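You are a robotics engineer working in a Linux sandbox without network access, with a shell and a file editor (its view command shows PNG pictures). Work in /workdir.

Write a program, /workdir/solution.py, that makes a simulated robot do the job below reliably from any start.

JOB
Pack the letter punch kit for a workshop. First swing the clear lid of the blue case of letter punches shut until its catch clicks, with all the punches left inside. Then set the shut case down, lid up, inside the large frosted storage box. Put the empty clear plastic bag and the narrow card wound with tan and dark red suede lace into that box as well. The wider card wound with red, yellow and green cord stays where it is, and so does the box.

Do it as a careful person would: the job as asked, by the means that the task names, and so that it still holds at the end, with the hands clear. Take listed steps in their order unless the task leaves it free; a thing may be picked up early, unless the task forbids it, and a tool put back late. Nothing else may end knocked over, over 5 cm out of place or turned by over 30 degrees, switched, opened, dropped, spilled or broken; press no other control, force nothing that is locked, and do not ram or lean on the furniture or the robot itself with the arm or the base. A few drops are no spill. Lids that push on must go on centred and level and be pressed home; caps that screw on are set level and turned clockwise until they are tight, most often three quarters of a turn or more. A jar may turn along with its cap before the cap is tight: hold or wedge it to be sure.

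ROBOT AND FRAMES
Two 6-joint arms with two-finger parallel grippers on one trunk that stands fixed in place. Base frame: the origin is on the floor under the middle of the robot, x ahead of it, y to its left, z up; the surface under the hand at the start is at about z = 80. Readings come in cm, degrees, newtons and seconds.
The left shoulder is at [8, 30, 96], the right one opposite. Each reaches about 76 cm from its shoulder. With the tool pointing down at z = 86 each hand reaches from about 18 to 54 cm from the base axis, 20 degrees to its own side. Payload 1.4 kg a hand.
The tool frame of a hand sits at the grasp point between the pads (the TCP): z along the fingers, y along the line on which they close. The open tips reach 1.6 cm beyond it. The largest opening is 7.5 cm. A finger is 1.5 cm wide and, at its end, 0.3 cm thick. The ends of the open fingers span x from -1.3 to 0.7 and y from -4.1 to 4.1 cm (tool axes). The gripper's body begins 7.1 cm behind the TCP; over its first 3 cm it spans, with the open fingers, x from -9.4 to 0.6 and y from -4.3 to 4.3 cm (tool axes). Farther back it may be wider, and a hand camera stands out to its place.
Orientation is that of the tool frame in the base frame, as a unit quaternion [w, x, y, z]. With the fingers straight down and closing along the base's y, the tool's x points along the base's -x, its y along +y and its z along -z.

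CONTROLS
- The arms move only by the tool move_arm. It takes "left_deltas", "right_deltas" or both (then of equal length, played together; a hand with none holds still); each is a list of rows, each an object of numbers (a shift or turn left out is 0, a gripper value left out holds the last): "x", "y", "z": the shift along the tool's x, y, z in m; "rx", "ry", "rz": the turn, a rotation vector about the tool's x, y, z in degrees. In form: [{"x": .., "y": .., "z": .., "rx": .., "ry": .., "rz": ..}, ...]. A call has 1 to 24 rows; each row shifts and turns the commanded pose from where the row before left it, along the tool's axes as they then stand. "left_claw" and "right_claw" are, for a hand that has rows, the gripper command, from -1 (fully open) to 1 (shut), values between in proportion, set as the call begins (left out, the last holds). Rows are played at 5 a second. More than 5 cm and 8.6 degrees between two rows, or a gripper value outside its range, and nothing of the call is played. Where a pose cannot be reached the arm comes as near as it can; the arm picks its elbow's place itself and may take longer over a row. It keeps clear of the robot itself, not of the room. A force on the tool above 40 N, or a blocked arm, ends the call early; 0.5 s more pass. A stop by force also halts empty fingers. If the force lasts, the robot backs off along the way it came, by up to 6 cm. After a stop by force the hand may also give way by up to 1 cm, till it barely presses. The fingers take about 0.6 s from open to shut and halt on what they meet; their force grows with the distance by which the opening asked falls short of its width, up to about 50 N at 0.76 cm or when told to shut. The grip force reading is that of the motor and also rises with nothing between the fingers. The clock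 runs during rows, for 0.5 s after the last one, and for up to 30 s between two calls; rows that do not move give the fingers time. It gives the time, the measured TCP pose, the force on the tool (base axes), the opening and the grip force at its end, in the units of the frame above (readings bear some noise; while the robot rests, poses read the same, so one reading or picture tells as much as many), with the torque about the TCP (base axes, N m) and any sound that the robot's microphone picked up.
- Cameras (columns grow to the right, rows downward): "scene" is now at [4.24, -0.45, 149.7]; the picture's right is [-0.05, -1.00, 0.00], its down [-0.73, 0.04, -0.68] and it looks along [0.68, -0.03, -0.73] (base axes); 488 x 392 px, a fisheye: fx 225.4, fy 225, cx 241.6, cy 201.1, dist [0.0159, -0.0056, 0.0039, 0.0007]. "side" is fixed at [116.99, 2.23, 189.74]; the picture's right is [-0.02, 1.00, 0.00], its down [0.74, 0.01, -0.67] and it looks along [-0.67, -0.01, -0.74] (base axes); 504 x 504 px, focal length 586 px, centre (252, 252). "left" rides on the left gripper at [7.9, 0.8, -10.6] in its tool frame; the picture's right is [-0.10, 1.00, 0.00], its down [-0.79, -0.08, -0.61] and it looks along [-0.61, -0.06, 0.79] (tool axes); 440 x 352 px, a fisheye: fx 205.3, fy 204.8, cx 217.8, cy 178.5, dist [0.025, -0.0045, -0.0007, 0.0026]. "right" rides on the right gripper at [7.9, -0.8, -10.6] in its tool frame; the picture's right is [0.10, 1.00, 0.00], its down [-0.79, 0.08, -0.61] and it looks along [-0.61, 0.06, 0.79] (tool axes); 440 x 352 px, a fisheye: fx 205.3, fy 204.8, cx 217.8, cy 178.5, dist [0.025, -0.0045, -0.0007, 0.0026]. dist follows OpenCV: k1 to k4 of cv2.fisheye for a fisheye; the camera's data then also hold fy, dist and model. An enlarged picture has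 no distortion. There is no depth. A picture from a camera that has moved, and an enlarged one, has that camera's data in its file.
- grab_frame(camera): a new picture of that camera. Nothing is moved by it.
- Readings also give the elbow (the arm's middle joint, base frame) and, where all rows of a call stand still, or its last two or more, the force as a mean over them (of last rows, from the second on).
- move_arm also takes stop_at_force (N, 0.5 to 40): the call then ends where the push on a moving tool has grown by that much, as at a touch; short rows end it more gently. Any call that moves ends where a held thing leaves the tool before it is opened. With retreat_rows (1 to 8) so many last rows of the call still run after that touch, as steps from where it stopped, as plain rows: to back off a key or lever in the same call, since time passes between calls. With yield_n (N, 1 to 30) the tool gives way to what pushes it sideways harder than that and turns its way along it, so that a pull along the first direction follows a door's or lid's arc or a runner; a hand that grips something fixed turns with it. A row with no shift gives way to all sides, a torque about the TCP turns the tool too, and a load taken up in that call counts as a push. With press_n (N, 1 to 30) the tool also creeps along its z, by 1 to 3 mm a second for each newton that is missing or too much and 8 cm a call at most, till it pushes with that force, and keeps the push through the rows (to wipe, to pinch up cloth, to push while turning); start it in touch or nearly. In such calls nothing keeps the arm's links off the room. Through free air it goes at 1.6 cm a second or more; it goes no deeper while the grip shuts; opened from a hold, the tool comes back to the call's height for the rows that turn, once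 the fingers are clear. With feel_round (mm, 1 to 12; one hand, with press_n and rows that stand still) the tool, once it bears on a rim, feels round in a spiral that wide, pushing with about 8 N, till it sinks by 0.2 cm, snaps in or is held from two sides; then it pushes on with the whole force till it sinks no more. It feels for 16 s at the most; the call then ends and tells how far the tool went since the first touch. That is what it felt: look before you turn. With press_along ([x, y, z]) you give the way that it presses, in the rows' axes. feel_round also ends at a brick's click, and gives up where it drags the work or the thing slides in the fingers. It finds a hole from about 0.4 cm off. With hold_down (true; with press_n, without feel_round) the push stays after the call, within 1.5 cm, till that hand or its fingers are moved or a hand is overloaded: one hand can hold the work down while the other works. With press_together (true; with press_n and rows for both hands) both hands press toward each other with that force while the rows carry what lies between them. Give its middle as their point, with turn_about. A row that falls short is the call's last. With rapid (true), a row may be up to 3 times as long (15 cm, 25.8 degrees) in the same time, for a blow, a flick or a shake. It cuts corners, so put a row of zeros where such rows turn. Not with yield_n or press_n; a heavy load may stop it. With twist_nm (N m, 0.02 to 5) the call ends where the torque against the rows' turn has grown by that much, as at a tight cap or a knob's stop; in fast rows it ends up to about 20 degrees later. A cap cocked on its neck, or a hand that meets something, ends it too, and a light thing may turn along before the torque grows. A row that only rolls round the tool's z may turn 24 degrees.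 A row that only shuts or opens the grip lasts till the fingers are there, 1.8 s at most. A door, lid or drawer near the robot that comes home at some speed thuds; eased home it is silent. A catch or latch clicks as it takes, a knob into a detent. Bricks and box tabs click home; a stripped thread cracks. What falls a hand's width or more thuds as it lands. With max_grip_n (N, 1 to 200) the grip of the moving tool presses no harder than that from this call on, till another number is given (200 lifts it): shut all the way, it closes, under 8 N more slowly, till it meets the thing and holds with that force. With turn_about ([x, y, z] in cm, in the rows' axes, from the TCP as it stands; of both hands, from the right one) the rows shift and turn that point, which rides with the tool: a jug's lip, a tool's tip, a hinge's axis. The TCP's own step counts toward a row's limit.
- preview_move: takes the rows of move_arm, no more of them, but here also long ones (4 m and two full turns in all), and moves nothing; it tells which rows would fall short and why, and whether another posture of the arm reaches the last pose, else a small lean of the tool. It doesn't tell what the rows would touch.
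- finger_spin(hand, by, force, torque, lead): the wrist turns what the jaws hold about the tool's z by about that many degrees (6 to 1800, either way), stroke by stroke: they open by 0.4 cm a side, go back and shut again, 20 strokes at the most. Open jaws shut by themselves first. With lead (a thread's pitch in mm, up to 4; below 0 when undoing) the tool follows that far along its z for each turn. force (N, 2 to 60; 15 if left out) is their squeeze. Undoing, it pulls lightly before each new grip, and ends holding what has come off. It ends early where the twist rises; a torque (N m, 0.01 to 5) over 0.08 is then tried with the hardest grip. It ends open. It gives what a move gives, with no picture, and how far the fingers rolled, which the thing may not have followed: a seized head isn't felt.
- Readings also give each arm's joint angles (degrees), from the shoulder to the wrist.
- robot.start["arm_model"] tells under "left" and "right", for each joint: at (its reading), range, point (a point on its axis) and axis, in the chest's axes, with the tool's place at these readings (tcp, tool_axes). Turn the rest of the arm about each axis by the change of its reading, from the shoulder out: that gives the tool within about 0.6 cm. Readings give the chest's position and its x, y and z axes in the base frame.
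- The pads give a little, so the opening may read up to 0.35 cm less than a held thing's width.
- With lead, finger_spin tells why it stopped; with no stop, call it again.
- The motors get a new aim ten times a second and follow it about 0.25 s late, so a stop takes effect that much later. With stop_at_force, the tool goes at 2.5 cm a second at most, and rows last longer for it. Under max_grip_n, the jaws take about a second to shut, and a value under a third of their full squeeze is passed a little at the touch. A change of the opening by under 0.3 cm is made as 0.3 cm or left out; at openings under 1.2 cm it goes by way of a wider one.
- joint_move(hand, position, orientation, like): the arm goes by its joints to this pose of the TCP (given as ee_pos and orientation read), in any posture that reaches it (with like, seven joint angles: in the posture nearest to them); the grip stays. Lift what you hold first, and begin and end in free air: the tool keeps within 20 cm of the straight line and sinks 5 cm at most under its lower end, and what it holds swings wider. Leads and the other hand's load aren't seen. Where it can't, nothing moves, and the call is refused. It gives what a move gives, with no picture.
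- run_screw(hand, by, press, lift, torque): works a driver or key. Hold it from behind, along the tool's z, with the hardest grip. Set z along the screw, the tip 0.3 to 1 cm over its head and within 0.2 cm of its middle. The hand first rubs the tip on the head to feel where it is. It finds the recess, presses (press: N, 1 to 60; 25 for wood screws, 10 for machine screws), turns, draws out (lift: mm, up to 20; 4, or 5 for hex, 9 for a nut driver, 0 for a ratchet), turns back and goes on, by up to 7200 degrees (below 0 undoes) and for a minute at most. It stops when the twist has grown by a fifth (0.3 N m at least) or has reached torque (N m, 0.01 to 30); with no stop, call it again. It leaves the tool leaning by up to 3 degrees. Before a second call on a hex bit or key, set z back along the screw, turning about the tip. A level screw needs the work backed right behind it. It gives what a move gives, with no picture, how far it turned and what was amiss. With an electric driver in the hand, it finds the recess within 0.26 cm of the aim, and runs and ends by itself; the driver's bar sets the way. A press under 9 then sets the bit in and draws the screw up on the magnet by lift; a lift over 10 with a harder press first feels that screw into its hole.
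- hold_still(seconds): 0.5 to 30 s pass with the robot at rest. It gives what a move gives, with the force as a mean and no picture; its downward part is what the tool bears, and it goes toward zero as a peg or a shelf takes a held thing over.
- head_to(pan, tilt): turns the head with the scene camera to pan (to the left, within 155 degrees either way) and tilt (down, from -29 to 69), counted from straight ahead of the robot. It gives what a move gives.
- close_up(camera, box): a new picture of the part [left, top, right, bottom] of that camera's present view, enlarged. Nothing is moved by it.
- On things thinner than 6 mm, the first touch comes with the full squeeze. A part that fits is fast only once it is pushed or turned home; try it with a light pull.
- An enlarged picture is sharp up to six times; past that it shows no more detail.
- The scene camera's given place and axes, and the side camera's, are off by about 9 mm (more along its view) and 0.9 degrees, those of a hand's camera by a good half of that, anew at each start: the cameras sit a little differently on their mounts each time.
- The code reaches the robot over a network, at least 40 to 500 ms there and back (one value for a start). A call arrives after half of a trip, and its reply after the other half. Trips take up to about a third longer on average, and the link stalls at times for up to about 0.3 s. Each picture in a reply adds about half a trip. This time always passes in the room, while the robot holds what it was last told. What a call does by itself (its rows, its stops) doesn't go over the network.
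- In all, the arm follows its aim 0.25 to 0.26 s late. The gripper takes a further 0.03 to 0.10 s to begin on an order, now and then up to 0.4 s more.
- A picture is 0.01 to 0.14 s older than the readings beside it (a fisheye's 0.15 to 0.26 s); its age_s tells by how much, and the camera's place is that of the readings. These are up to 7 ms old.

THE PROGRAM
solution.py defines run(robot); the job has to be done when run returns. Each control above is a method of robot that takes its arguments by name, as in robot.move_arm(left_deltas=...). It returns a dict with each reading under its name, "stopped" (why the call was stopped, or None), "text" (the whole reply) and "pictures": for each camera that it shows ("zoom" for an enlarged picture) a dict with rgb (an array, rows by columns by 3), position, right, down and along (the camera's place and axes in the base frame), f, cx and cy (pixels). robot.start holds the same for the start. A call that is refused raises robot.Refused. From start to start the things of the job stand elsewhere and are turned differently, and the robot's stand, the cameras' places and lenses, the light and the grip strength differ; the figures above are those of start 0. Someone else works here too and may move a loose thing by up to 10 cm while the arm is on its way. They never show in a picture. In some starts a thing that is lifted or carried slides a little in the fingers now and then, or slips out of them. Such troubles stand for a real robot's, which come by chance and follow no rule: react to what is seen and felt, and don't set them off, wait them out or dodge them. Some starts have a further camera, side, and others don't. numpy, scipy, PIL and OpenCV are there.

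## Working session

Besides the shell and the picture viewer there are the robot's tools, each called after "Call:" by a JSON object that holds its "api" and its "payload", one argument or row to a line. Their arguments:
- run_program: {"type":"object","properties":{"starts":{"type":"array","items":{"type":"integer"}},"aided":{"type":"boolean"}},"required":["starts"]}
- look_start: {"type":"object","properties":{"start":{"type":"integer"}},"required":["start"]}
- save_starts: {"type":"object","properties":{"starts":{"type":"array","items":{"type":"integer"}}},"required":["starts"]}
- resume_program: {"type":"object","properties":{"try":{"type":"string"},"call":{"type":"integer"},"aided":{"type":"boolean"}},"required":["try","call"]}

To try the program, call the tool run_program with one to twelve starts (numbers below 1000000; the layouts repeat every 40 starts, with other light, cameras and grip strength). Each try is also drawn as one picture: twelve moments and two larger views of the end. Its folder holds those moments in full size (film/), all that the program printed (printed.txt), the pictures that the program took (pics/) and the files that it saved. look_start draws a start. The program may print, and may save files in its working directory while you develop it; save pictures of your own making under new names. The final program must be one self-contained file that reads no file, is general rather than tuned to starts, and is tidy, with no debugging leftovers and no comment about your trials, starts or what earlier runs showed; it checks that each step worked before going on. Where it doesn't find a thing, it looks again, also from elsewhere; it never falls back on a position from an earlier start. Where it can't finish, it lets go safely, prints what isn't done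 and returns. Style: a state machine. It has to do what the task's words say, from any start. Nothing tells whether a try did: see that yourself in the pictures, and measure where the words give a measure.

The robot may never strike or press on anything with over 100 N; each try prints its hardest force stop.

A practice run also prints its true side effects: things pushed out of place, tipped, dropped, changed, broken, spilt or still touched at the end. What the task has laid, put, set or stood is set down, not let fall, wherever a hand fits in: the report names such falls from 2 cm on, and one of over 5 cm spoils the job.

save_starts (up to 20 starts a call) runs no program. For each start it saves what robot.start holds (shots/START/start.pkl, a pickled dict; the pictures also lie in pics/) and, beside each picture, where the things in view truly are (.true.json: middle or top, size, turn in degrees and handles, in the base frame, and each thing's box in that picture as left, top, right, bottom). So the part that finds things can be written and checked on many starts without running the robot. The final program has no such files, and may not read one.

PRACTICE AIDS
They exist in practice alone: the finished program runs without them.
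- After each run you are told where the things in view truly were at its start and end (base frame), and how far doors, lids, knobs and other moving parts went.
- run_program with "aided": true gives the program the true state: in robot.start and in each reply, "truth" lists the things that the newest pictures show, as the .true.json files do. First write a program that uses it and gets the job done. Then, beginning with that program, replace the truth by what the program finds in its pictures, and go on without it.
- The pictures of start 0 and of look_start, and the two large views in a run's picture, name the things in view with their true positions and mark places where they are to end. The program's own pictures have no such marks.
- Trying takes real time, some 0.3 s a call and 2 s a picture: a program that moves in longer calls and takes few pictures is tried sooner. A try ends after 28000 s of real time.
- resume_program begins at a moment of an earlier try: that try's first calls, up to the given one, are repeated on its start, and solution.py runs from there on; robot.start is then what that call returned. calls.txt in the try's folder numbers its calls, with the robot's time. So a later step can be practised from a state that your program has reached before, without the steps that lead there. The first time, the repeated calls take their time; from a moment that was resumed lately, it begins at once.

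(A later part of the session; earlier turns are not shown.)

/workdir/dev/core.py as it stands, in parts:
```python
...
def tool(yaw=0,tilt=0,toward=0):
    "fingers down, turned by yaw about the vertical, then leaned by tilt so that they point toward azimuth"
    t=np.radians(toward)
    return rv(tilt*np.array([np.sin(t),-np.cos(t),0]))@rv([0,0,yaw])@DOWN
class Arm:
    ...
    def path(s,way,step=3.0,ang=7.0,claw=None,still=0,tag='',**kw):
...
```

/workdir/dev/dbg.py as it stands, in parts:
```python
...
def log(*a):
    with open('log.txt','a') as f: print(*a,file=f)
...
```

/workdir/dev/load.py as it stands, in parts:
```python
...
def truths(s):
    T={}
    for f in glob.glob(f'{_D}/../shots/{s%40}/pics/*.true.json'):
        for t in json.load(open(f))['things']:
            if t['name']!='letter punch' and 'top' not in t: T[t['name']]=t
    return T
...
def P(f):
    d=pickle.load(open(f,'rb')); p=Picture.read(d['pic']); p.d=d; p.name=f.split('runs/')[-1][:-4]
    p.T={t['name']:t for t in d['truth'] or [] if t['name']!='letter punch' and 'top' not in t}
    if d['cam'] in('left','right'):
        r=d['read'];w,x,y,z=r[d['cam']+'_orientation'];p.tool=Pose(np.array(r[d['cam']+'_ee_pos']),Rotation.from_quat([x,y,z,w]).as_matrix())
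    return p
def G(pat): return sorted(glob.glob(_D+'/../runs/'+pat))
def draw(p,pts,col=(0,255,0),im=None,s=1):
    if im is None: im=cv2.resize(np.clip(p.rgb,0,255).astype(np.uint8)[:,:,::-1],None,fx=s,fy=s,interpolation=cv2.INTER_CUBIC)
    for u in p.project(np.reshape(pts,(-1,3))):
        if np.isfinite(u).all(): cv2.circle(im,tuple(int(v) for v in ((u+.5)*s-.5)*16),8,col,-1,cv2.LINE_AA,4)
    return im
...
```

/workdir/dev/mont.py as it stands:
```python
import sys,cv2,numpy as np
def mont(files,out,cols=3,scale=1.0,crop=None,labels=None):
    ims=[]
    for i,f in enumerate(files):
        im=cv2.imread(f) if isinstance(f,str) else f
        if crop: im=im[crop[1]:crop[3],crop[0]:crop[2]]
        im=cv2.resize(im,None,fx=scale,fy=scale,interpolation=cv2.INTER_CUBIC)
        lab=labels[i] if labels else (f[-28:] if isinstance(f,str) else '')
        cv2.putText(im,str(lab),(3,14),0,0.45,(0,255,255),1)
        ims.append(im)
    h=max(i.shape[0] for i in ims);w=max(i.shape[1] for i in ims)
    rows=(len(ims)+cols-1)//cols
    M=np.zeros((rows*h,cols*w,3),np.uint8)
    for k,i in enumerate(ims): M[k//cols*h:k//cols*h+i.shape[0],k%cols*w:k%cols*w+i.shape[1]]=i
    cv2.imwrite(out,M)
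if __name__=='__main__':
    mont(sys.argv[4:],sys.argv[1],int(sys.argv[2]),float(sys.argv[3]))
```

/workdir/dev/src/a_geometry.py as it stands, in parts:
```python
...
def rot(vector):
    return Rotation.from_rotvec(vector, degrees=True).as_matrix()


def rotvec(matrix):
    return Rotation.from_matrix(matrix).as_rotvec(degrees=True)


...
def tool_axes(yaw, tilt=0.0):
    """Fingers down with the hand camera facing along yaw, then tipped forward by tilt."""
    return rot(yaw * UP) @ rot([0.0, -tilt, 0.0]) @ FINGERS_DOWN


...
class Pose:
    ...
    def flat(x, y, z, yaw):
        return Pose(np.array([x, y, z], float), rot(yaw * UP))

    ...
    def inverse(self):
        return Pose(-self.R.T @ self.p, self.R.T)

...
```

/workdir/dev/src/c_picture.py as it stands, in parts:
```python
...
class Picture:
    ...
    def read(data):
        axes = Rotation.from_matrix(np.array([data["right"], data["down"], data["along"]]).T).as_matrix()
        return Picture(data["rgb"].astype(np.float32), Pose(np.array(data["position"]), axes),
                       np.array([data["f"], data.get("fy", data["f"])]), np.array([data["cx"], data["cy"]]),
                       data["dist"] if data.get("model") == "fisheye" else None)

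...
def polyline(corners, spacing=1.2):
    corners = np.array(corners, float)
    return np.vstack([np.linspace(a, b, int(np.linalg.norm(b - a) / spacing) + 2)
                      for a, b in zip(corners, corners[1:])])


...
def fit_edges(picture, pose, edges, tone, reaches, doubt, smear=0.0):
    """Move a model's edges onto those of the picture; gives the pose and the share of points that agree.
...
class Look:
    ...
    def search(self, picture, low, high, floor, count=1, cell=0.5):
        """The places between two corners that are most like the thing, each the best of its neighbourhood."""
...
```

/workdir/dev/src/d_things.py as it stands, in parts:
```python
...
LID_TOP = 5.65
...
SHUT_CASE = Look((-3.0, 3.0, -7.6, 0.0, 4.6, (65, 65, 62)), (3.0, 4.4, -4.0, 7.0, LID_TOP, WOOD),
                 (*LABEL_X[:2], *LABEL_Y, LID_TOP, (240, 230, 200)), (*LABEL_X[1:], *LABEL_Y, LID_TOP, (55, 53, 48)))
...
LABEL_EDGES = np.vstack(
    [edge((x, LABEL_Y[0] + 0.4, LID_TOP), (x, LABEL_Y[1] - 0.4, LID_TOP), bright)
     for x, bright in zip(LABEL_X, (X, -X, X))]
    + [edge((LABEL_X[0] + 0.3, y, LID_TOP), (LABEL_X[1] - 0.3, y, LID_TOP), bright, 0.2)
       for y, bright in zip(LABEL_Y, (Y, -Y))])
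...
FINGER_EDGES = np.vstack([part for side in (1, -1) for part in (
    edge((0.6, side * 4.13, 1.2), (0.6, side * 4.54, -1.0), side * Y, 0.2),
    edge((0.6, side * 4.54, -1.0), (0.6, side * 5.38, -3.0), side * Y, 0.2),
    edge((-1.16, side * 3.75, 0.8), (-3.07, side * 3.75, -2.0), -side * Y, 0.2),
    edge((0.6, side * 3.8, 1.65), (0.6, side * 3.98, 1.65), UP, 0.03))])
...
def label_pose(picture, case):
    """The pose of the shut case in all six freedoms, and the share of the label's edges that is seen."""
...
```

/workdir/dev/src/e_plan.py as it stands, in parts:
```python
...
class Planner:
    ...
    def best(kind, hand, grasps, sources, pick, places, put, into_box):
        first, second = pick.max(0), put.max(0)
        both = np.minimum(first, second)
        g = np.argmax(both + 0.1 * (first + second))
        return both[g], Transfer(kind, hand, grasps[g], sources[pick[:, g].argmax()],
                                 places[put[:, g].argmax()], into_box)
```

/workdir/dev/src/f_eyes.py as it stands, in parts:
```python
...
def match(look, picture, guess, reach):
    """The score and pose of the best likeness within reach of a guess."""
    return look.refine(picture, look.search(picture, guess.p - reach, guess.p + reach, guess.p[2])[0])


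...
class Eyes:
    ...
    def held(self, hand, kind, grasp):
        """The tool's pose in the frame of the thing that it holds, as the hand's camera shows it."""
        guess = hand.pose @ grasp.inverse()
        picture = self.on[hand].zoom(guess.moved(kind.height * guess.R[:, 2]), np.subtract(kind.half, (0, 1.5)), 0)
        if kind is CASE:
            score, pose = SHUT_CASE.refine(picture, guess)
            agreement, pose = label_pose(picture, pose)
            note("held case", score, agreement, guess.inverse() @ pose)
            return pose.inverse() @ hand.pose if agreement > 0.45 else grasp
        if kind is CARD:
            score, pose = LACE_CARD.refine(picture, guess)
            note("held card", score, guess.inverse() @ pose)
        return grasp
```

```bash
cd /workdir; cat > dev/lg.sh <<'EOF'
#!/bin/bash
# short log view: lg.sh RUNDIR FROM TO  (call numbers);  with 4th arg: notes only
sed -E 's/ dq=\[[^]]*\]//; s/ rows=[0-9]+//; s/  +/ /g; s/t=[0-9.]+ //; s/ g=[0-9.]+//' "$1/log.txt" | awk -v a=${2:-0} -v b=${3:-9999} '{ if (match($0,/^\[[0-9]+\]/)) n=substr($0,2,RLENGTH-2)+0; if (n>=a && n<=b) print }' | if [ -n "$4" ]; then grep -vE '^\[[0-9]+\] (left|right) .*w=[0-9.]+ *$' | grep -vE '^\[[0-9]+\] pic [a-z]+ (\[[0-9, ]+\])? *$' | sed -E 's/pic [a-z]+ (\[[0-9, ]+\])? ?//'; else sed -E 's/ F=\[[^]]*\]//'; fi | cut -c1-170
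EOF
dev/lg.sh runs/012_start1 10 45;  dev/lg.sh runs/012_start21 10 99 n; dev/lg.sh runs/012_start3 25 75 n; dev/lg.sh runs/012_start10 25 70 n
```

```text
[10] pic scene 
[11] pic scene [242, 157, 376, 257]
 > box 0.43 <37.20 -22.36 80.11 y12.5>
[12] pic scene [185, 159, 260, 230]
 > case 0.77 <41.47 5.32 80.00 y0.6> 0.42 <42.25 4.68 80.00 y-164.5> 0.29 <42.11 4.75 80.26 y-165.5 t[-1.8 -3. ]>
[13] pic scene [89, 167, 146, 225]
 > card 0.69 <43.90 48.28 80.00 y-130.2>
 > bag 0.80 <41.06 23.24 80.00 y0.0>
== SHUT_LID
[14] left p=[3.81, 53.99, 99.07] lag=[-0.1 0.11 0.07] [ 0.2 0.3 -0.1] w=7.49 
[15] left p=[29.42, 34.71, 99.03] lag=[-0.05 0.13 0.03] [-0.2 -0.1 0.6] w=7.49 
[16] left p=[43.4, 5.6, 96.17] lag=[-0.07 0.26 0.17] [-0.3 -0.2 0.1] w=7.49 
[17] pic left [89, 0, 321, 158]
 > hand case 0.68 <42.98 3.76 80.00 y-179.3>
[18] left p=[43.49, 5.51, 96.14] lag=[0.02 0.17 0.14] [-0.4 -0.3 0. ] w=0.0 
[19] left p=[31.5, 0.26, 86.75] lag=[ 0.1 -0.18 0.6 ] [-0.6 -0. -0. ] w=0.0 
[20] left p=[44.6, 0.57, 89.27] lag=[ 0. -0.04 0.42] [-0.1 -0.5 0.2] w=0.0 
[21] left p=[44.68, 0.54, 87.23] lag=[ 0.08 -0.07 0.78] [-0.1 -0.6 0.2] w=0.0 
[22] left p=[44.78, 0.48, 87.08] lag=[ 0.18 -0.13 1.63] [-0.3 -0.8 0.2] w=0.0 
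[23] left p=[44.82, 0.41, 87.04] lag=[ 0.22 -0.2 2.59] [-0.7 -1.3 0.1] w=0.0 
[24] left p=[44.85, 0.36, 86.95] lag=[ 0.25 -0.25 3.5 ] [-1.2 -1.8 0.1] w=0.0 
[25] left p=[44.4, 0.7, 96.16] lag=[-0.2 0.09 0.16] [ 0.2 -0.1 0.1] w=0.0 
== SURVEY
[26] left p=[29.8, 32.46, 98.89] lag=[ 0.05 0.1 -0.11] [ 0.1 0.2 -0.2] w=0.0 
[27] left p=[3.94, 54.08, 98.95] lag=[ 0.03 0.2 -0.05] [-0. 0.2 -0.4] w=0.0 
[28] pic scene TRUTH punch case lid [[49.2, 5.0, 85.7], 105.0]
[29] pic scene [244, 160, 378, 257]
 > box 0.44 <37.18 -22.31 80.22 y12.6>
[30] pic scene [186, 159, 261, 230]
 > case 0.77 <41.49 5.31 80.00 y0.7> 0.42 <42.28 4.66 80.00 y-164.4> 0.36 <42.47 4.90 80.19 y-165.1 t[-2.4 0.8]>
[31] pic scene [89, 167, 146, 225]
 > card 0.69 <43.89 48.29 80.00 y-130.4>
 > bag 0.80 <41.05 23.35 80.00 y0.0>
== SHUT_LID
[32] left p=[3.94, 54.05, 98.93] lag=[ 0.03 0.17 -0.07] [-0. 0.3 -0.2] w=7.49 
[33] left p=[29.46, 34.64, 99.04] lag=[-0.02 0.07 0.04] [-0.2 0.1 0.6] w=7.49 
[34] left p=[43.44, 5.44, 96.26] lag=[-0.05 0.1 0.26] [-0.1 -0.1 0. ] w=7.49 
[35] pic left [89, 0, 322, 157]
 > hand case 0.69 <42.96 3.75 80.00 y-179.2>
[36] left p=[43.49, 5.41, 96.25] lag=[0. 0.07 0.25] [-0.1 -0. 0. ] w=0.0 
[37] left p=[31.44, 0.31, 86.8] lag=[ 0.06 -0.1 0.65] [-0.8 -0.1 -0. ] w=0.0 
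[38] left p=[44.57, 0.55, 89.27] lag=[-0.01 -0.05 0.42] [-0.3 -0.6 0.2] w=0.0 
[39] left p=[44.61, 0.52, 87.17] lag=[ 0.03 -0.08 0.72] [-0.3 -0.7 0.2] w=0.0 
[40] left p=[44.79, 0.34, 87.1] lag=[ 0.21 -0.26 1.65] [-0.8 -1.2 0.1] w=0.0 
[41] left p=[44.82, 0.32, 87.04] lag=[ 0.24 -0.28 2.59] [-1. -1.3 0.1] w=0.0 
[42] left p=[44.82, 0.29, 86.94] lag=[ 0.24 -0.31 3.49] [-1.3 -1.8 0.2] w=0.0 
[43] left p=[44.61, 0.66, 96.07] lag=[0.03 0.06 0.07] [-0.1 -0. 0. ] w=0.0 
== SURVEY
[44] left p=[29.88, 32.44, 99.0] lag=[0.13 0.09 0. ] [ 0.3 0.2 -0.2] w=0.0 
[45] left p=[3.83, 54.13, 98.93] lag=[-0.08 0.25 -0.07] [-0.2 0.1 -0.2] w=0.0 
 > box 0.33 <48.59 -30.91 82.34 y-11.6>
 > case 0.77 <49.43 4.11 80.00 y-0.3> 0.43 <49.65 3.54 80.00 y-165.5> 0.33 <49.33 4.45 80.59 y-168.8 t[-8.7 0.6]>
 > card 0.69 <43.41 34.37 80.00 y-88.4>
 > bag 0.75 <49.08 22.72 80.00 y0.0>
== SHUT_LID
 > hand case 0.74 <47.62 5.54 80.00 y1.2>
[21] left p=[45.78, 8.74, 86.94] lag=[ 0.05 -0.02 0.59] [-0.3 -0.3 -0.1] F=[-0.1, 0.8, 1.9] w=0.0 ['heard: click']
== SURVEY
[25] TRUTH punch case lid [[47.5, 5.0, 84.7], -0.0]
 > box 0.27 <50.16 -30.71 80.60 y-11.2>
 > box 0.27 <50.20 -30.77 80.51 y-11.3>
== GIVE_UP
[25] TRUTH punch case lid [[42.5, -15.0, 84.7], -0.0]
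 > box 0.44 <39.06 -52.86 79.65 y-5.1>
 > case 0.35 <40.95 -15.00 80.00 y22.5> 0.83 <43.67 -13.68 80.00 y-0.6> 0.79 <44.92 -13.81 78.33 y0.1 t[ 1.2 -1.6]>
 > card 0.72 <50.03 23.77 80.00 y71.8>
 > bag 0.78 <44.00 4.42 80.00 y0.0>
== PLAN
== SIGHT_BOX
[31] TRUTH coil winder crank [[75.3, -62.0, 90.3], 0.0] copper wire reel [[78.4, -57.0, 84.8], 0.0] hammer [[62.5, -75.0, 81.6], -90.0, 0]
== APPROACH case right src [ 43.7 -13.7 80. ] -1 tgt [ 38.3 -58.7 80.3] 175 box tilt 20
[35] TRUTH polishing cloth [[66.8, -14.0, 81.3], 82.2]
 > hand case 0.90 <42.39 -13.80 80.00 y-5.7>
 > hand label 0.88 <42.42 -14.15 80.51 y-5.9 t[ 1. -1.]>
 > hand case 0.90 <42.08 -14.86 80.54 y-6.6>
 > hand label 0.69 <41.84 -14.46 80.37 y-6.3 t[1.9 3.1]>
 > hand case 0.90 <42.15 -14.90 80.38 y-6.3>
 > hand label 0.72 <41.86 -14.61 80.28 y-6.2 t[1.3 3.5]>
 > hand case 0.90 <42.19 -14.84 80.27 y-6.5>
 > hand label 0.68 <41.86 -14.68 80.24 y-6.4 t[1. 3.6]>
== GRASP
== RECOVER
== SURVEY
[53] TRUTH punch case lid [[42.4, -15.0, 84.7], -0.0] letter punch case [[42.2, -15.0, 81.4], -90.0, 0]
 > box 0.45 <39.12 -52.99 79.55 y-5.1>
 > case 0.35 <40.90 -15.03 80.00 y22.4> 0.82 <43.62 -13.70 80.00 y-0.8> 0.78 <44.92 -13.84 78.29 y-0.1 t[ 1. -1.9]>
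 > card 0.72 <50.04 23.77 80.00 y71.6>
 > bag 0.79 <44.01 4.54 80.00 y0.0>
== PLAN
== SIGHT_BOX
== APPROACH case right src [ 43.6 -13.7 80. ] -1 tgt [ 38.3 -58.8 80.3] 175 box tilt 20
 > hand case 0.89 <42.28 -13.96 80.00 y-6.0>
 > hand label 0.85 <42.34 -14.13 80.53 y-6.2 t[ 1.1 -1. ]>
 > hand case 0.89 <42.06 -14.90 80.57 y-6.7>
 > hand label 0.69 <41.55 -14.55 80.38 y-6.3 t[1.7 6.2]>
 > hand case 0.89 <42.06 -15.00 80.38 y-6.2>
 > hand label 0.78 <41.90 -14.64 80.18 y-6.4 t[1. 1.6]>
 > hand case 0.90 <42.11 -14.41 80.17 y-6.4>
 > hand label 0.75 <41.61 -14.44 80.32 y-5.9 t[1.1 5.1]>
== GRASP
[25] TRUTH punch case lid [[47.4, 0.0, 84.7], -0.0]
 > box 0.54 <45.97 -38.00 81.26 y11.3>
 > case 0.39 <45.77 -1.52 80.00 y22.9> 0.88 <48.70 -0.39 80.00 y-0.1> 0.78 <49.12 -0.28 79.67 y0.3 t[ 0.3 -2.2]>
 > card 0.68 <39.96 41.21 80.00 y72.4>
 > bag 0.77 <48.75 18.15 80.00 y0.0>
== PLAN
== SIGHT_BOX
[32] TRUTH coil winder crank [[80.3, -47.0, 90.3], 0.0] copper wire reel [[83.4, -42.0, 84.8], 0.0] hammer [[67.5, -60.0, 81.6], -90.0, 0]
== APPROACH case right src [48.7 -0.4 80. ] 0 tgt [ 48. -44.8 80.3] -169 box tilt 20
 > hand case 0.91 <47.21 -0.72 80.00 y0.3>
 > hand label 0.83 <46.91 -0.66 79.87 y0.6 t[-0.6 2.9]>
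 > hand case 0.89 <47.71 -0.63 79.80 y0.0>
 > hand label 0.82 <47.24 -0.64 79.88 y-0.2 t[0.2 4.9]>
 > hand case 0.84 <47.27 -1.59 79.87 y-0.3>
 > hand label 0.76 <46.70 -1.15 79.08 y-0.2 t[-0.7 5. ]>
 > hand case 0.90 <47.85 0.10 78.99 y-0.2>
 > hand label 0.82 <47.29 -0.64 79.89 y-0.2 t[0.3 5. ]>
 > hand case 0.91 <47.90 -0.54 79.90 y-0.3>
 > hand label 0.74 <47.47 -0.55 80.00 y-0.4 t[0.3 4.4]>
== GRASP
== RECOVER
== SURVEY
[58] TRUTH letter punch case [[47.2, 0.0, 81.4], -90.0, 0]
 > box 0.54 <45.99 -38.04 81.21 y11.2>
 > case 0.39 <45.77 -1.53 80.00 y23.0> 0.88 <48.67 -0.40 80.00 y-0.2> 0.78 <49.10 -0.28 79.66 y0.2 t[ 0.3 -2. ]>
 > card 0.68 <39.96 41.19 80.00 y72.2>
 > bag 0.77 <48.83 18.27 80.00 y0.0>
== PLAN
== SIGHT_BOX
== APPROACH case right src [48.7 -0.4 80. ] 0 tgt [ 48. -44.9 80.3] -169 box tilt 20
 > hand case 0.90 <47.19 -0.70 80.00 y0.3>
 > hand label 0.85 <46.89 -0.65 79.88 y0.5 t[-0.6 2.9]>
```

```bash
cd /workdir; dev/lg.sh runs/012_start3 35 51; dev/lg.sh runs/012_start10 36 56 | grep -v pic
```

```text
[35] pic right [146, 0, 313, 162] TRUTH polishing cloth [[66.8, -14.0, 81.3], 82.2]
 > hand case 0.90 <42.39 -13.80 80.00 y-5.7>
 > hand label 0.88 <42.42 -14.15 80.51 y-5.9 t[ 1. -1.]>
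[36] right p=[42.47, -14.29, 90.0] lag=[0.36 0.12 0.51] [ 0.1 -0.9 0.3] w=7.51 
[37] right p=[42.02, -14.49, 88.98] lag=[0.19 0.01 0.4 ] [-0.1 -0.8 0.1] w=7.51 
[38] pic right [84, 0, 372, 214]
 > hand case 0.90 <42.08 -14.86 80.54 y-6.6>
 > hand label 0.69 <41.84 -14.46 80.37 y-6.3 t[1.9 3.1]>
[39] right p=[42.02, -14.8, 88.58] lag=[-0.04 0.03 0.15] [-0.3 -0.4 0.2] w=7.51 
[40] right p=[42.11, -14.81, 88.7] lag=[-0.08 0.02 0.15] [-0.4 -0.2 0.2] w=7.51 
[41] right p=[42.21, -14.78, 88.74] lag=[-0.06 0.05 0.13] [-0.5 -0.1 0.1] w=7.51 
[42] pic right [71, 0, 368, 209]
 > hand case 0.90 <42.15 -14.90 80.38 y-6.3>
 > hand label 0.72 <41.86 -14.61 80.28 y-6.2 t[1.3 3.5]>
[43] right p=[42.22, -14.85, 88.69] lag=[-0.17 0.04 0.11] [-0.2 -0.1 -0.1] w=7.51 
[44] right p=[42.34, -14.84, 88.79] lag=[-0.11 0.05 0.19] [ 0.1 -0.2 -0.3] w=7.51 
[45] pic right [74, 0, 366, 208]
 > hand case 0.90 <42.19 -14.84 80.27 y-6.5>
 > hand label 0.68 <41.86 -14.68 80.24 y-6.4 t[1. 3.6]>
== GRASP
[46] right p=[42.63, -14.76, 88.18] lag=[0.15 0.17 0.59] [ 0.2 -0.7 0.1] w=7.51 
[47] right p=[42.6, -14.79, 87.35] lag=[0.2 0.19 0.97] [ 0.3 -0.5 0.1] w=7.51 
[48] right p=[42.51, -14.81, 87.0] lag=[0.19 0.2 1.91] [ 0.8 -0.4 0. ] w=7.51 
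== RECOVER
[49] right p=[42.51, -14.8, 87.01] lag=[0.19 0.21 1.92] [ 0.8 -0.4 0. ] w=7.51 
[50] right p=[42.28, -14.94, 95.28] lag=[-0.04 0.07 -0.72] [ 0.2 1.1 -0. ] w=7.51 
== SURVEY
[51] right p=[29.99, -31.68, 98.84] lag=[ 0.18 0.06 -0.16] [0. 0.2 0.6] w=7.51 
 > hand case 0.91 <47.21 -0.72 80.00 y0.3>
 > hand label 0.83 <46.91 -0.66 79.87 y0.6 t[-0.6 2.9]>
[37] right p=[47.92, -0.42, 89.39] lag=[0.17 0.06 0.64] [ 0. -0.5 0. ] w=7.5 
[38] right p=[47.72, -0.6, 87.68] lag=[ 0.11 -0.07 -0.06] [-0.4 -0.2 -0.1] w=7.5 
[39] right p=[47.65, -0.56, 87.71] lag=[ 0.03 -0.09 -0.32] [-0.7 -0.1 -0. ] w=7.5 
[40] right p=[47.66, -0.49, 88.01] lag=[-0.01 -0.06 -0.29] [-0.4 0.2 -0. ] w=7.5 
 > hand case 0.89 <47.71 -0.63 79.80 y0.0>
 > hand label 0.82 <47.24 -0.64 79.88 y-0.2 t[0.2 4.9]>
[42] right p=[47.96, -0.43, 88.69] lag=[0.04 0.19 0.13] [-0.3 -0.4 0.3] w=7.5 
 > hand case 0.84 <47.27 -1.59 79.87 y-0.3>
 > hand label 0.76 <46.70 -1.15 79.08 y-0.2 t[-0.7 5. ]>
[44] right p=[47.43, -0.91, 87.44] lag=[-0.07 0.25 0.05] [ 0.2 -0.5 0.5] w=7.5 
[45] right p=[47.49, -0.97, 87.73] lag=[-0.07 0.25 0.34] [ 0.3 -0.5 0.5] w=7.5 
 > hand case 0.90 <47.85 0.10 78.99 y-0.2>
 > hand label 0.82 <47.29 -0.64 79.89 y-0.2 t[0.3 5. ]>
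[47] right p=[48.1, -0.67, 88.28] lag=[0.08 0.25 0.21] [-0. -0.8 0.4] w=7.5 
[48] right p=[47.87, -0.88, 87.62] lag=[-0.09 0.05 -0.48] [-0.7 -0. 0.4] w=7.5 
[49] right p=[48.06, -0.84, 88.47] lag=[ 0.06 -0.02 0.01] [-0.4 -0.6 0.2] w=7.5 
 > hand case 0.91 <47.90 -0.54 79.90 y-0.3>
 > hand label 0.74 <47.47 -0.55 80.00 y-0.4 t[0.3 4.4]>
== GRASP
[51] right p=[48.22, -0.72, 87.32] lag=[ 0.09 -0.04 -0.18] [-0.1 -0.4 0.1] w=7.5 
[52] right p=[48.36, -0.59, 87.23] lag=[0.27 0.05 0.73] [ 0.3 -0.9 0. ] w=7.5 
[53] right p=[48.23, -0.56, 87.13] lag=[0.22 0.08 1.96] [ 0.9 -1.2 0.1] w=7.5 
== RECOVER
[54] right p=[48.23, -0.55, 87.13] lag=[0.22 0.09 1.96] [ 1. -1.3 0. ] w=7.5 
[55] right p=[48.2, -0.63, 95.38] lag=[ 0.19 0.01 -0.62] [-0.5 0.5 0. ] w=7.5 
== SURVEY
[56] right p=[30.12, -29.66, 98.9] lag=[ 0.15 0.11 -0.1 ] [-0. 0.2 -0. ] w=7.5 
```

```bash
cd /workdir/dev; cat >> load.py <<'EOF'
def mounts(d):
    out={}
    for side,n in (('left',4),('right',8)):
        p=P(glob.glob(f'{d}/p{n:03d}_{side}*.pkl')[0]);m=p.tool.inverse()@p.camera;p.camera=m
        C,a=fit_edges(p,Pose(np.zeros(3)),FINGER_EDGES,warmth,(0.9,0.5,0.25,0.15),(0.4,0.4,0.4,0.6,0.6,0.6))
        out[side]=C.inverse()@m;out[side+'C']=(C,a)
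    return out
_M={}
def H(f):
    d=os.path.dirname(f)
    if d not in _M: _M[d]=mounts(d)
    p=P(f);p.camera=p.tool@_M[d][p.d['cam']];return p
def tcase(T):
    c=T['letter punch case'];return Pose.flat(*c['centre'][:2],c['centre'][2]-1.4,c['yaw']+90)@Pose.flat(0.2,0,0,0)
EOF
cat > t_v.py <<'EOF'
from load import *
ims=[]
for f in ('012_start3/p041*','012_start10/p046*','012_start6/p037*'):
    for ff in G(f):
        p=H(ff);s,q=match(SHUT_CASE,p,tcase(truths(int(ff.split('start')[1].split('/')[0]))),3);a,q=label_pose(p,q)
        C,ag=_M[os.path.dirname(ff)]['rightC'];print(ff,s,a,(q.inverse()@p.tool).p.round(2),C.p.round(2),rotvec(C.R).round(1),ag)
        im=draw(p,q(LABEL_EDGES[:,0]),s=1.5);im=draw(p,p.tool(FINGER_EDGES[:,0]),(255,0,255),im,1.5)
        im=draw(p,q(polyline([(3.5,8.3,5.65),(3.5,-8.3,5.65),(-3.5,-8.3,5.65),(-3.5,8.3,5.65)],0.7)),(255,255,0),im,1.5);ims.append(im)
mont(ims,'../view/a.png',3,1,labels=['']*40)
EOF
ls ../runs/012_start3/p0[34]* ../runs/012_start10/p0[34]* ../runs/012_start6/p0[34]* | xargs -n1 basename | tr '\n' ' '; python3 t_v.py
```

```text
p032_right_box.pkl p033_right_boxz.pkl p036_right.pkl p041_right.pkl p043_right.pkl p046_right.pkl p031_right_box.pkl p032_right_boxz.pkl p035_right.pkl p038_right.pkl p042_right.pkl p045_right.pkl p032_right_box.pkl p033_right_boxz.pkl p036_right.pkl p039_right.pkl p049_right.pkl Traceback (most recent call last):
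  File "/workdir/dev/t_v.py", line 6, in <module>
    C,ag=_M[os.path.dirname(ff)]['rightC'];print(ff,s,a,(q.inverse()@p.tool).p.round(2),C.p.round(2),rotvec(C.R).round(1),ag)
         ^^
NameError: name '_M' is not defined
```

```bash
cd /workdir/dev; sed -i 's/_M\b/MNT/g' load.py t_v.py; sed -i "s#'012_start3/p041\*','012_start10/p046\*','012_start6/p037\*'#'012_start3/p045*','012_start10/p046*','012_start6/p039*'#" t_v.py; python3 t_v.py
```

```text
/workdir/dev/../runs/012_start3/p045_right.pkl 0.9070490189634053 0.7286821705426356 [-0.05  0.04  8.57] [-0.41 -0.38 -0.61] [ 0.1  0.3 -0.1] 0.9019607843137255
/workdir/dev/../runs/012_start10/p046_right.pkl 0.8629855978525762 0.813953488372093 [-0.47 -0.29  7.83] [-0.19 -0.34  0.27] [0.4 0.7 0. ] 0.9313725490196079
/workdir/dev/../runs/012_start6/p039_right.pkl 0.8838826267758049 0.8217054263565892 [ 0.04 -0.09  8.68] [ 0.07 -0.22 -0.24] [0.2 0.4 0.2] 0.9019607843137255
```

View /workdir/view/a.png

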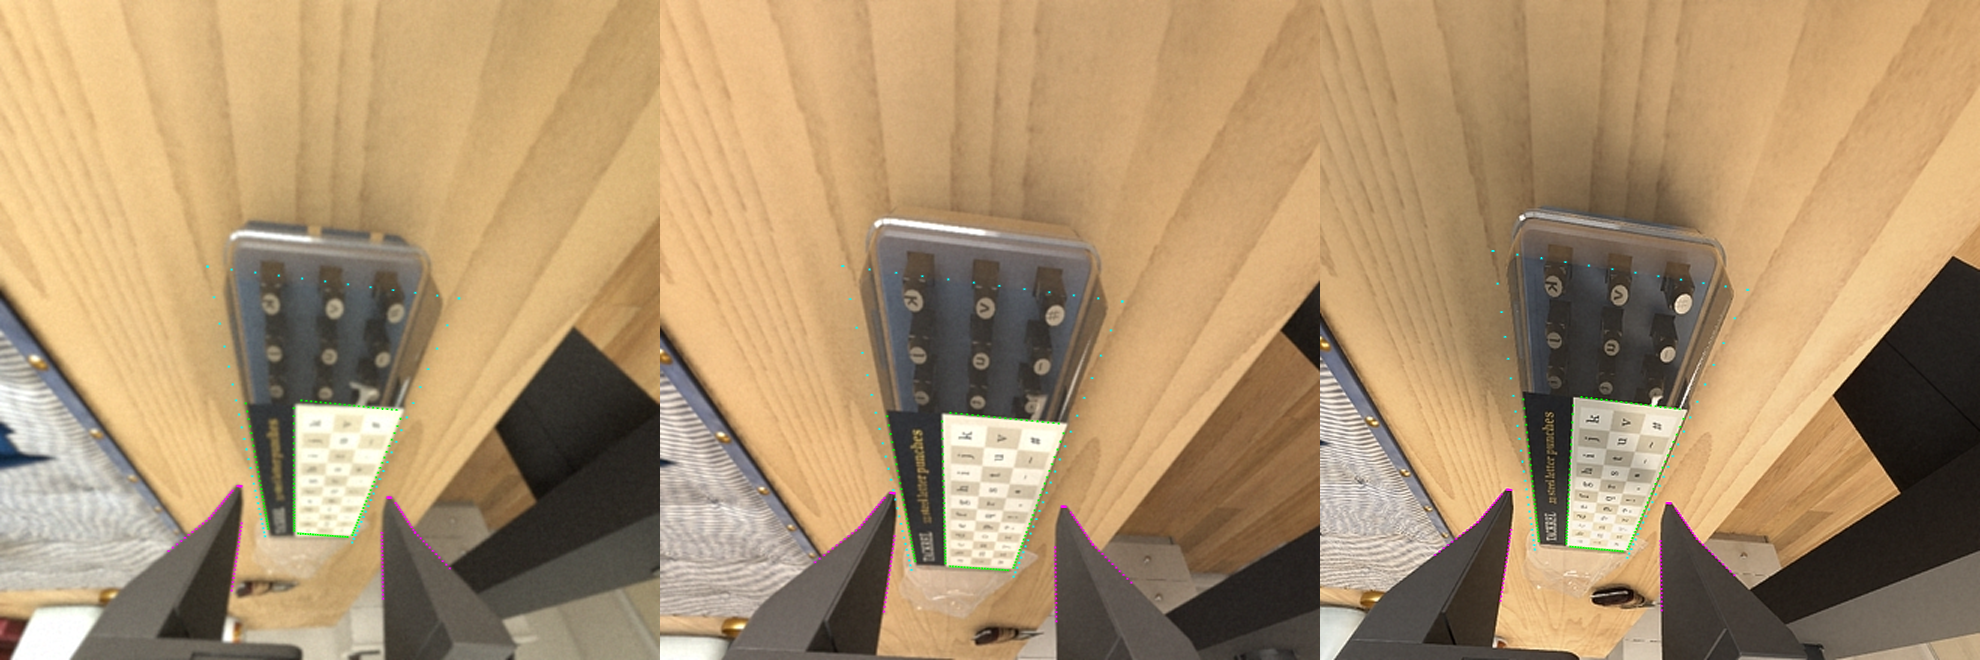

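```bash
cd /workdir/dev; cat > t_grasp.py <<'EOF'
from load import *
import re,sys
for d in sorted(sum((G(g) for g in sys.argv[1:]),[])):
    L=open(d+'/log.txt').read().split('\n');kind=None
    for i,l in enumerate(L):
        if l.startswith('== APPROACH'): kind=l.split()[2]
        m=re.match(r'\[(\d+)\] pic (left|right)',l)
        if m: last=int(m[1])
        if 'hand label' in l: lab=l
        if l=='== GRASP' and kind=='case':
            j=i+1;ps=[]
            while not L[j].startswith('=='):
                mm=re.search(r' p=(\[[^]]*\])',L[j])
                if mm: ps.append(eval(mm[1]))
                j+=1
            ps=np.array(ps);ok=L[j]=='== CARRY'
            p=H(glob.glob(f'{d}/p{last:03d}_*')[0]);v=[float(x) for x in re.findall(r'-?[\d.]+',lab)]
            g=Pose.flat(*v[1:4],v[4]);g.R=g.R@rot([v[5],v[6],0]);a,q=label_pose(p,g)
            top=q([0,0,LID_TOP]);tip=p.tool([0,0,1.6]);ax=q.R[:,0]
            k=np.abs(ps[:,2]-(top[2]+1.7)).argmin()
            roll=np.degrees(np.arcsin(p.tool.R[:,2]@ax))
            print(d[-11:],'OK ' if ok else 'BAD',f'tip-top {(tip-top)@ax:.2f} h {(tip-top)[2]:.2f} moved {(ps[k]-p.tool.p)[:2]@ax[:2]:.2f} sum {(tip-top)@ax+(ps[k]-p.tool.p)[:2]@ax[:2]:.2f} roll {roll:.1f} estroll {v[6]} endz-top {ps[-1,2]-1.6-top[2]:.2f}',((ps-p.tool.p)[:,:2]@ax[:2]).round(2))
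EOF
python3 t_grasp.py 011_* 012_*
```

```text
/011_start0 OK  tip-top 0.07 h 1.97 moved -0.03 sum 0.03 roll 3.0 estroll 2.7 endz-top -4.25 [-0.04 -0.03 -0.02 -0.06 -0.03 -0.11 -0.12]
012_start10 BAD tip-top -0.09 h 1.36 moved 0.16 sum 0.07 roll 0.4 estroll 4.4 endz-top -0.09 [0.16 0.3  0.17]
012_start10 BAD tip-top 0.09 h 1.47 moved 0.03 sum 0.12 roll 0.0 estroll 4.3 endz-top -0.30 [ 0.03  0.02 -0.06]
012_start10 BAD tip-top -0.05 h 0.91 moved 0.11 sum 0.06 roll 1.0 estroll 5.1 endz-top -0.26 [0.11 0.21 0.15]
012_start10 BAD tip-top -0.21 h 1.10 moved 0.30 sum 0.09 roll 0.1 estroll 5.2 endz-top -0.43 [0.06 0.3  0.14 0.09]
012_start11 OK  tip-top -0.03 h 1.29 moved 0.11 sum 0.08 roll 0.5 estroll -0.3 endz-top -3.91 [0.22 0.11 0.12 0.13 0.06 0.05]
012_start13 OK  tip-top 0.04 h 1.08 moved -0.17 sum -0.13 roll 0.2 estroll 2.7 endz-top -3.84 [-0.17 -0.1  -0.09 -0.1  -0.1  -0.15]
012_start14 OK  tip-top -0.08 h 0.87 moved 0.13 sum 0.05 roll -0.2 estroll 0.4 endz-top -3.91 [ 0.13 -0.06  0.17  0.11  0.03  0.02]
012_start14 OK  tip-top 0.04 h 1.04 moved -0.12 sum -0.08 roll 0.2 estroll 0.3 endz-top -3.96 [-0.12  0.04 -0.01 -0.01 -0.03 -0.07]
012_start14 OK  tip-top 0.04 h 1.25 moved 0.03 sum 0.07 roll 0.1 estroll 0.3 endz-top -3.88 [ 0.03 -0.25 -0.23 -0.19 -0.14 -0.18]
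/012_start3 BAD tip-top -0.05 h 1.43 moved 0.25 sum 0.20 roll 0.5 estroll 3.6 endz-top -0.47 [0.28 0.25 0.17]
/012_start3 BAD tip-top -0.01 h 0.78 moved 0.02 sum 0.01 roll 3.3 estroll 5.1 endz-top -0.72 [0.02 0.19 0.23 0.17]
/012_start3 BAD tip-top -0.06 h 0.78 moved 0.19 sum 0.13 roll 3.2 estroll 5.8 endz-top -0.40 [0.19 0.33 0.31]
/012_start3 BAD tip-top 0.13 h 1.12 moved 0.05 sum 0.19 roll -0.2 estroll 1.7 endz-top -0.40 [-0.03  0.05  0.09  0.07]
/012_start6 OK  tip-top 0.06 h 1.53 moved -0.05 sum 0.00 roll 0.8 estroll 0.9 endz-top -3.98 [-0.05  0.01 -0.05 -0.01 -0.08 -0.07]
```

```bash
cd /workdir/dev; cat > t_held.py <<'EOF'
from load import *
import re,sys
ims=[]
for d in sorted(sum((G(g) for g in sys.argv[1:]),[])):
    L=open(d+'/log.txt').read().split('\n')
    for i,l in enumerate(L):
        m=re.match(r'\[(\d+)\] pic (left|right)',l)
        if m: last=int(m[1]);tl=l
        if l.startswith('== APPROACH'): tilt=float(l.split()[-1])
        if 'held case' in l:
            p=H(glob.glob(f'{d}/p{last:03d}_*')[0]);best=None
            for yaw in (90,-90):
                g=p.tool@Pose(np.array([0,0,3.3]),tool_axes(yaw,tilt)).inverse()
                a,q=label_pose(p,g)
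                if best is None or a>best[0]: best=(a,q,g)
            a,q,g=best;r=g.inverse()@q
            print(d[-11:],last,round(a,2),'top shift',(r([0,0,LID_TOP])-[0,0,LID_TOP]).round(2),rotvec(r.R).round(1),l[14:],tl[tl.find('letter punch case'):][:60] if 'TRUTH' in tl else '')
            im=draw(p,q(LABEL_EDGES[:,0]),s=1);ims.append(im)
mont(ims[:12:2],'../view/a.png',3,1.3,labels=['']*40)
EOF
python3 t_held.py 012_*
```

```text
012_start11 50 0.79 top shift [ 0.01 -0.18 -0.14] [ 0.5 -0.2 -0.2]  0.68 0.78 <0.05 0.04 -0.10 y-0.3 t[ 3.2 -0.3]> letter punch case [[47.5, -32.3, 93.8], 69.0, 6]
012_start11 55 0.84 top shift [ 0.01 -0.19 -0.14] [ 0.4 -0.2 -0.2]  0.67 0.84 <0.05 0.04 -0.10 y-0.3 t[ 3.2 -0.4]> letter punch case [[47.3, -32.8, 83.1], 69.0, 6]
012_start13 54 0.78 top shift [-0.05  0.89 -0.08] [-0.9 -1.8 -0.2]  0.73 0.78 <-0.16 -0.01 0.03 y0.1 t[-1.1  1.3]> letter punch case [[36.9, -13.6, 94.8], -88.0, 2]
012_start13 59 0.67 top shift [-0.05  0.87 -0.08] [-1.2 -1.9 -0.2]  0.72 0.66 <-0.15 -0.07 0.03 y0.1 t[-1.4  1.1]> letter punch case [[37.1, -14.0, 83.2], -88.0, 1]
012_start14 46 0.77 top shift [-0.04  0.16 -0.  ] [-0.2 -1.3  0.2]  0.57 0.24 <1.34 0.73 0.29 y17.2 t[0.1 0.7]> letter punch case [[43.0, 10.9, 94.8], -91.0, 2]
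012_start14 50 0.76 top shift [-0.03  0.16  0.03] [-0.5 -1.7  0.3]  0.59 0.23 <1.66 0.13 0.15 y16.7 t[-3.8 -0.3]> letter punch case [[43.4, 11.0, 82.9], -91.0, 0]
012_start14 86 0.74 top shift [-0.04  0.14 -0.04] [-0.2 -0.8  0.3]  0.53 0.74 <-0.00 -0.07 -0.06 y0.3 t[-2.7 -0.6]> letter punch case [[40.4, 8.5, 93.7], -1.0, 7]
012_start14 90 0.77 top shift [-0.03  0.14 -0.04] [-0.2 -0.9  0.4]  0.52 0.77 <0.01 -0.07 -0.06 y0.4 t[-2.7 -0.7]> letter punch case [[40.8, 8.3, 82.7], -1.0, 5]
012_start14 132 0.55 top shift [ 0.31 -0.32  0.03] [-1.2  3.9  1.7]  0.44 0.43 <-0.06 -1.58 0.12 y0.4 t[-1.6 -1.6]> letter punch case [[37.9, -15.4, 94.8], 120.0, 7] rouge clot
012_start14 137 0.47 top shift [-0.09 -0.39 -0.02] [-0.8 -2.1  0.5]  0.43 0.47 <-0.04 -1.47 0.07 y0.5 t[-1.  -1.6]> letter punch case [[37.9, -16.0, 82.9], 119.0, 5] leather co
/012_start6 49 0.71 top shift [ 0.02 -0.25  0.05] [-0.7 -0.3 -0. ]  0.71 0.71 <-0.03 -0.09 0.02 y0.0 t[1.  0.5]> letter punch case [[37.2, -48.8, 94.7], 61.0, 5]
/012_start6 54 0.71 top shift [ 0.02 -0.25  0.05] [-0.7 -0.3 -0. ]  0.69 0.71 <-0.03 -0.09 0.01 y0.0 t[1.  0.6]> letter punch case [[37.1, -48.7, 82.9], 61.0, 2]
```

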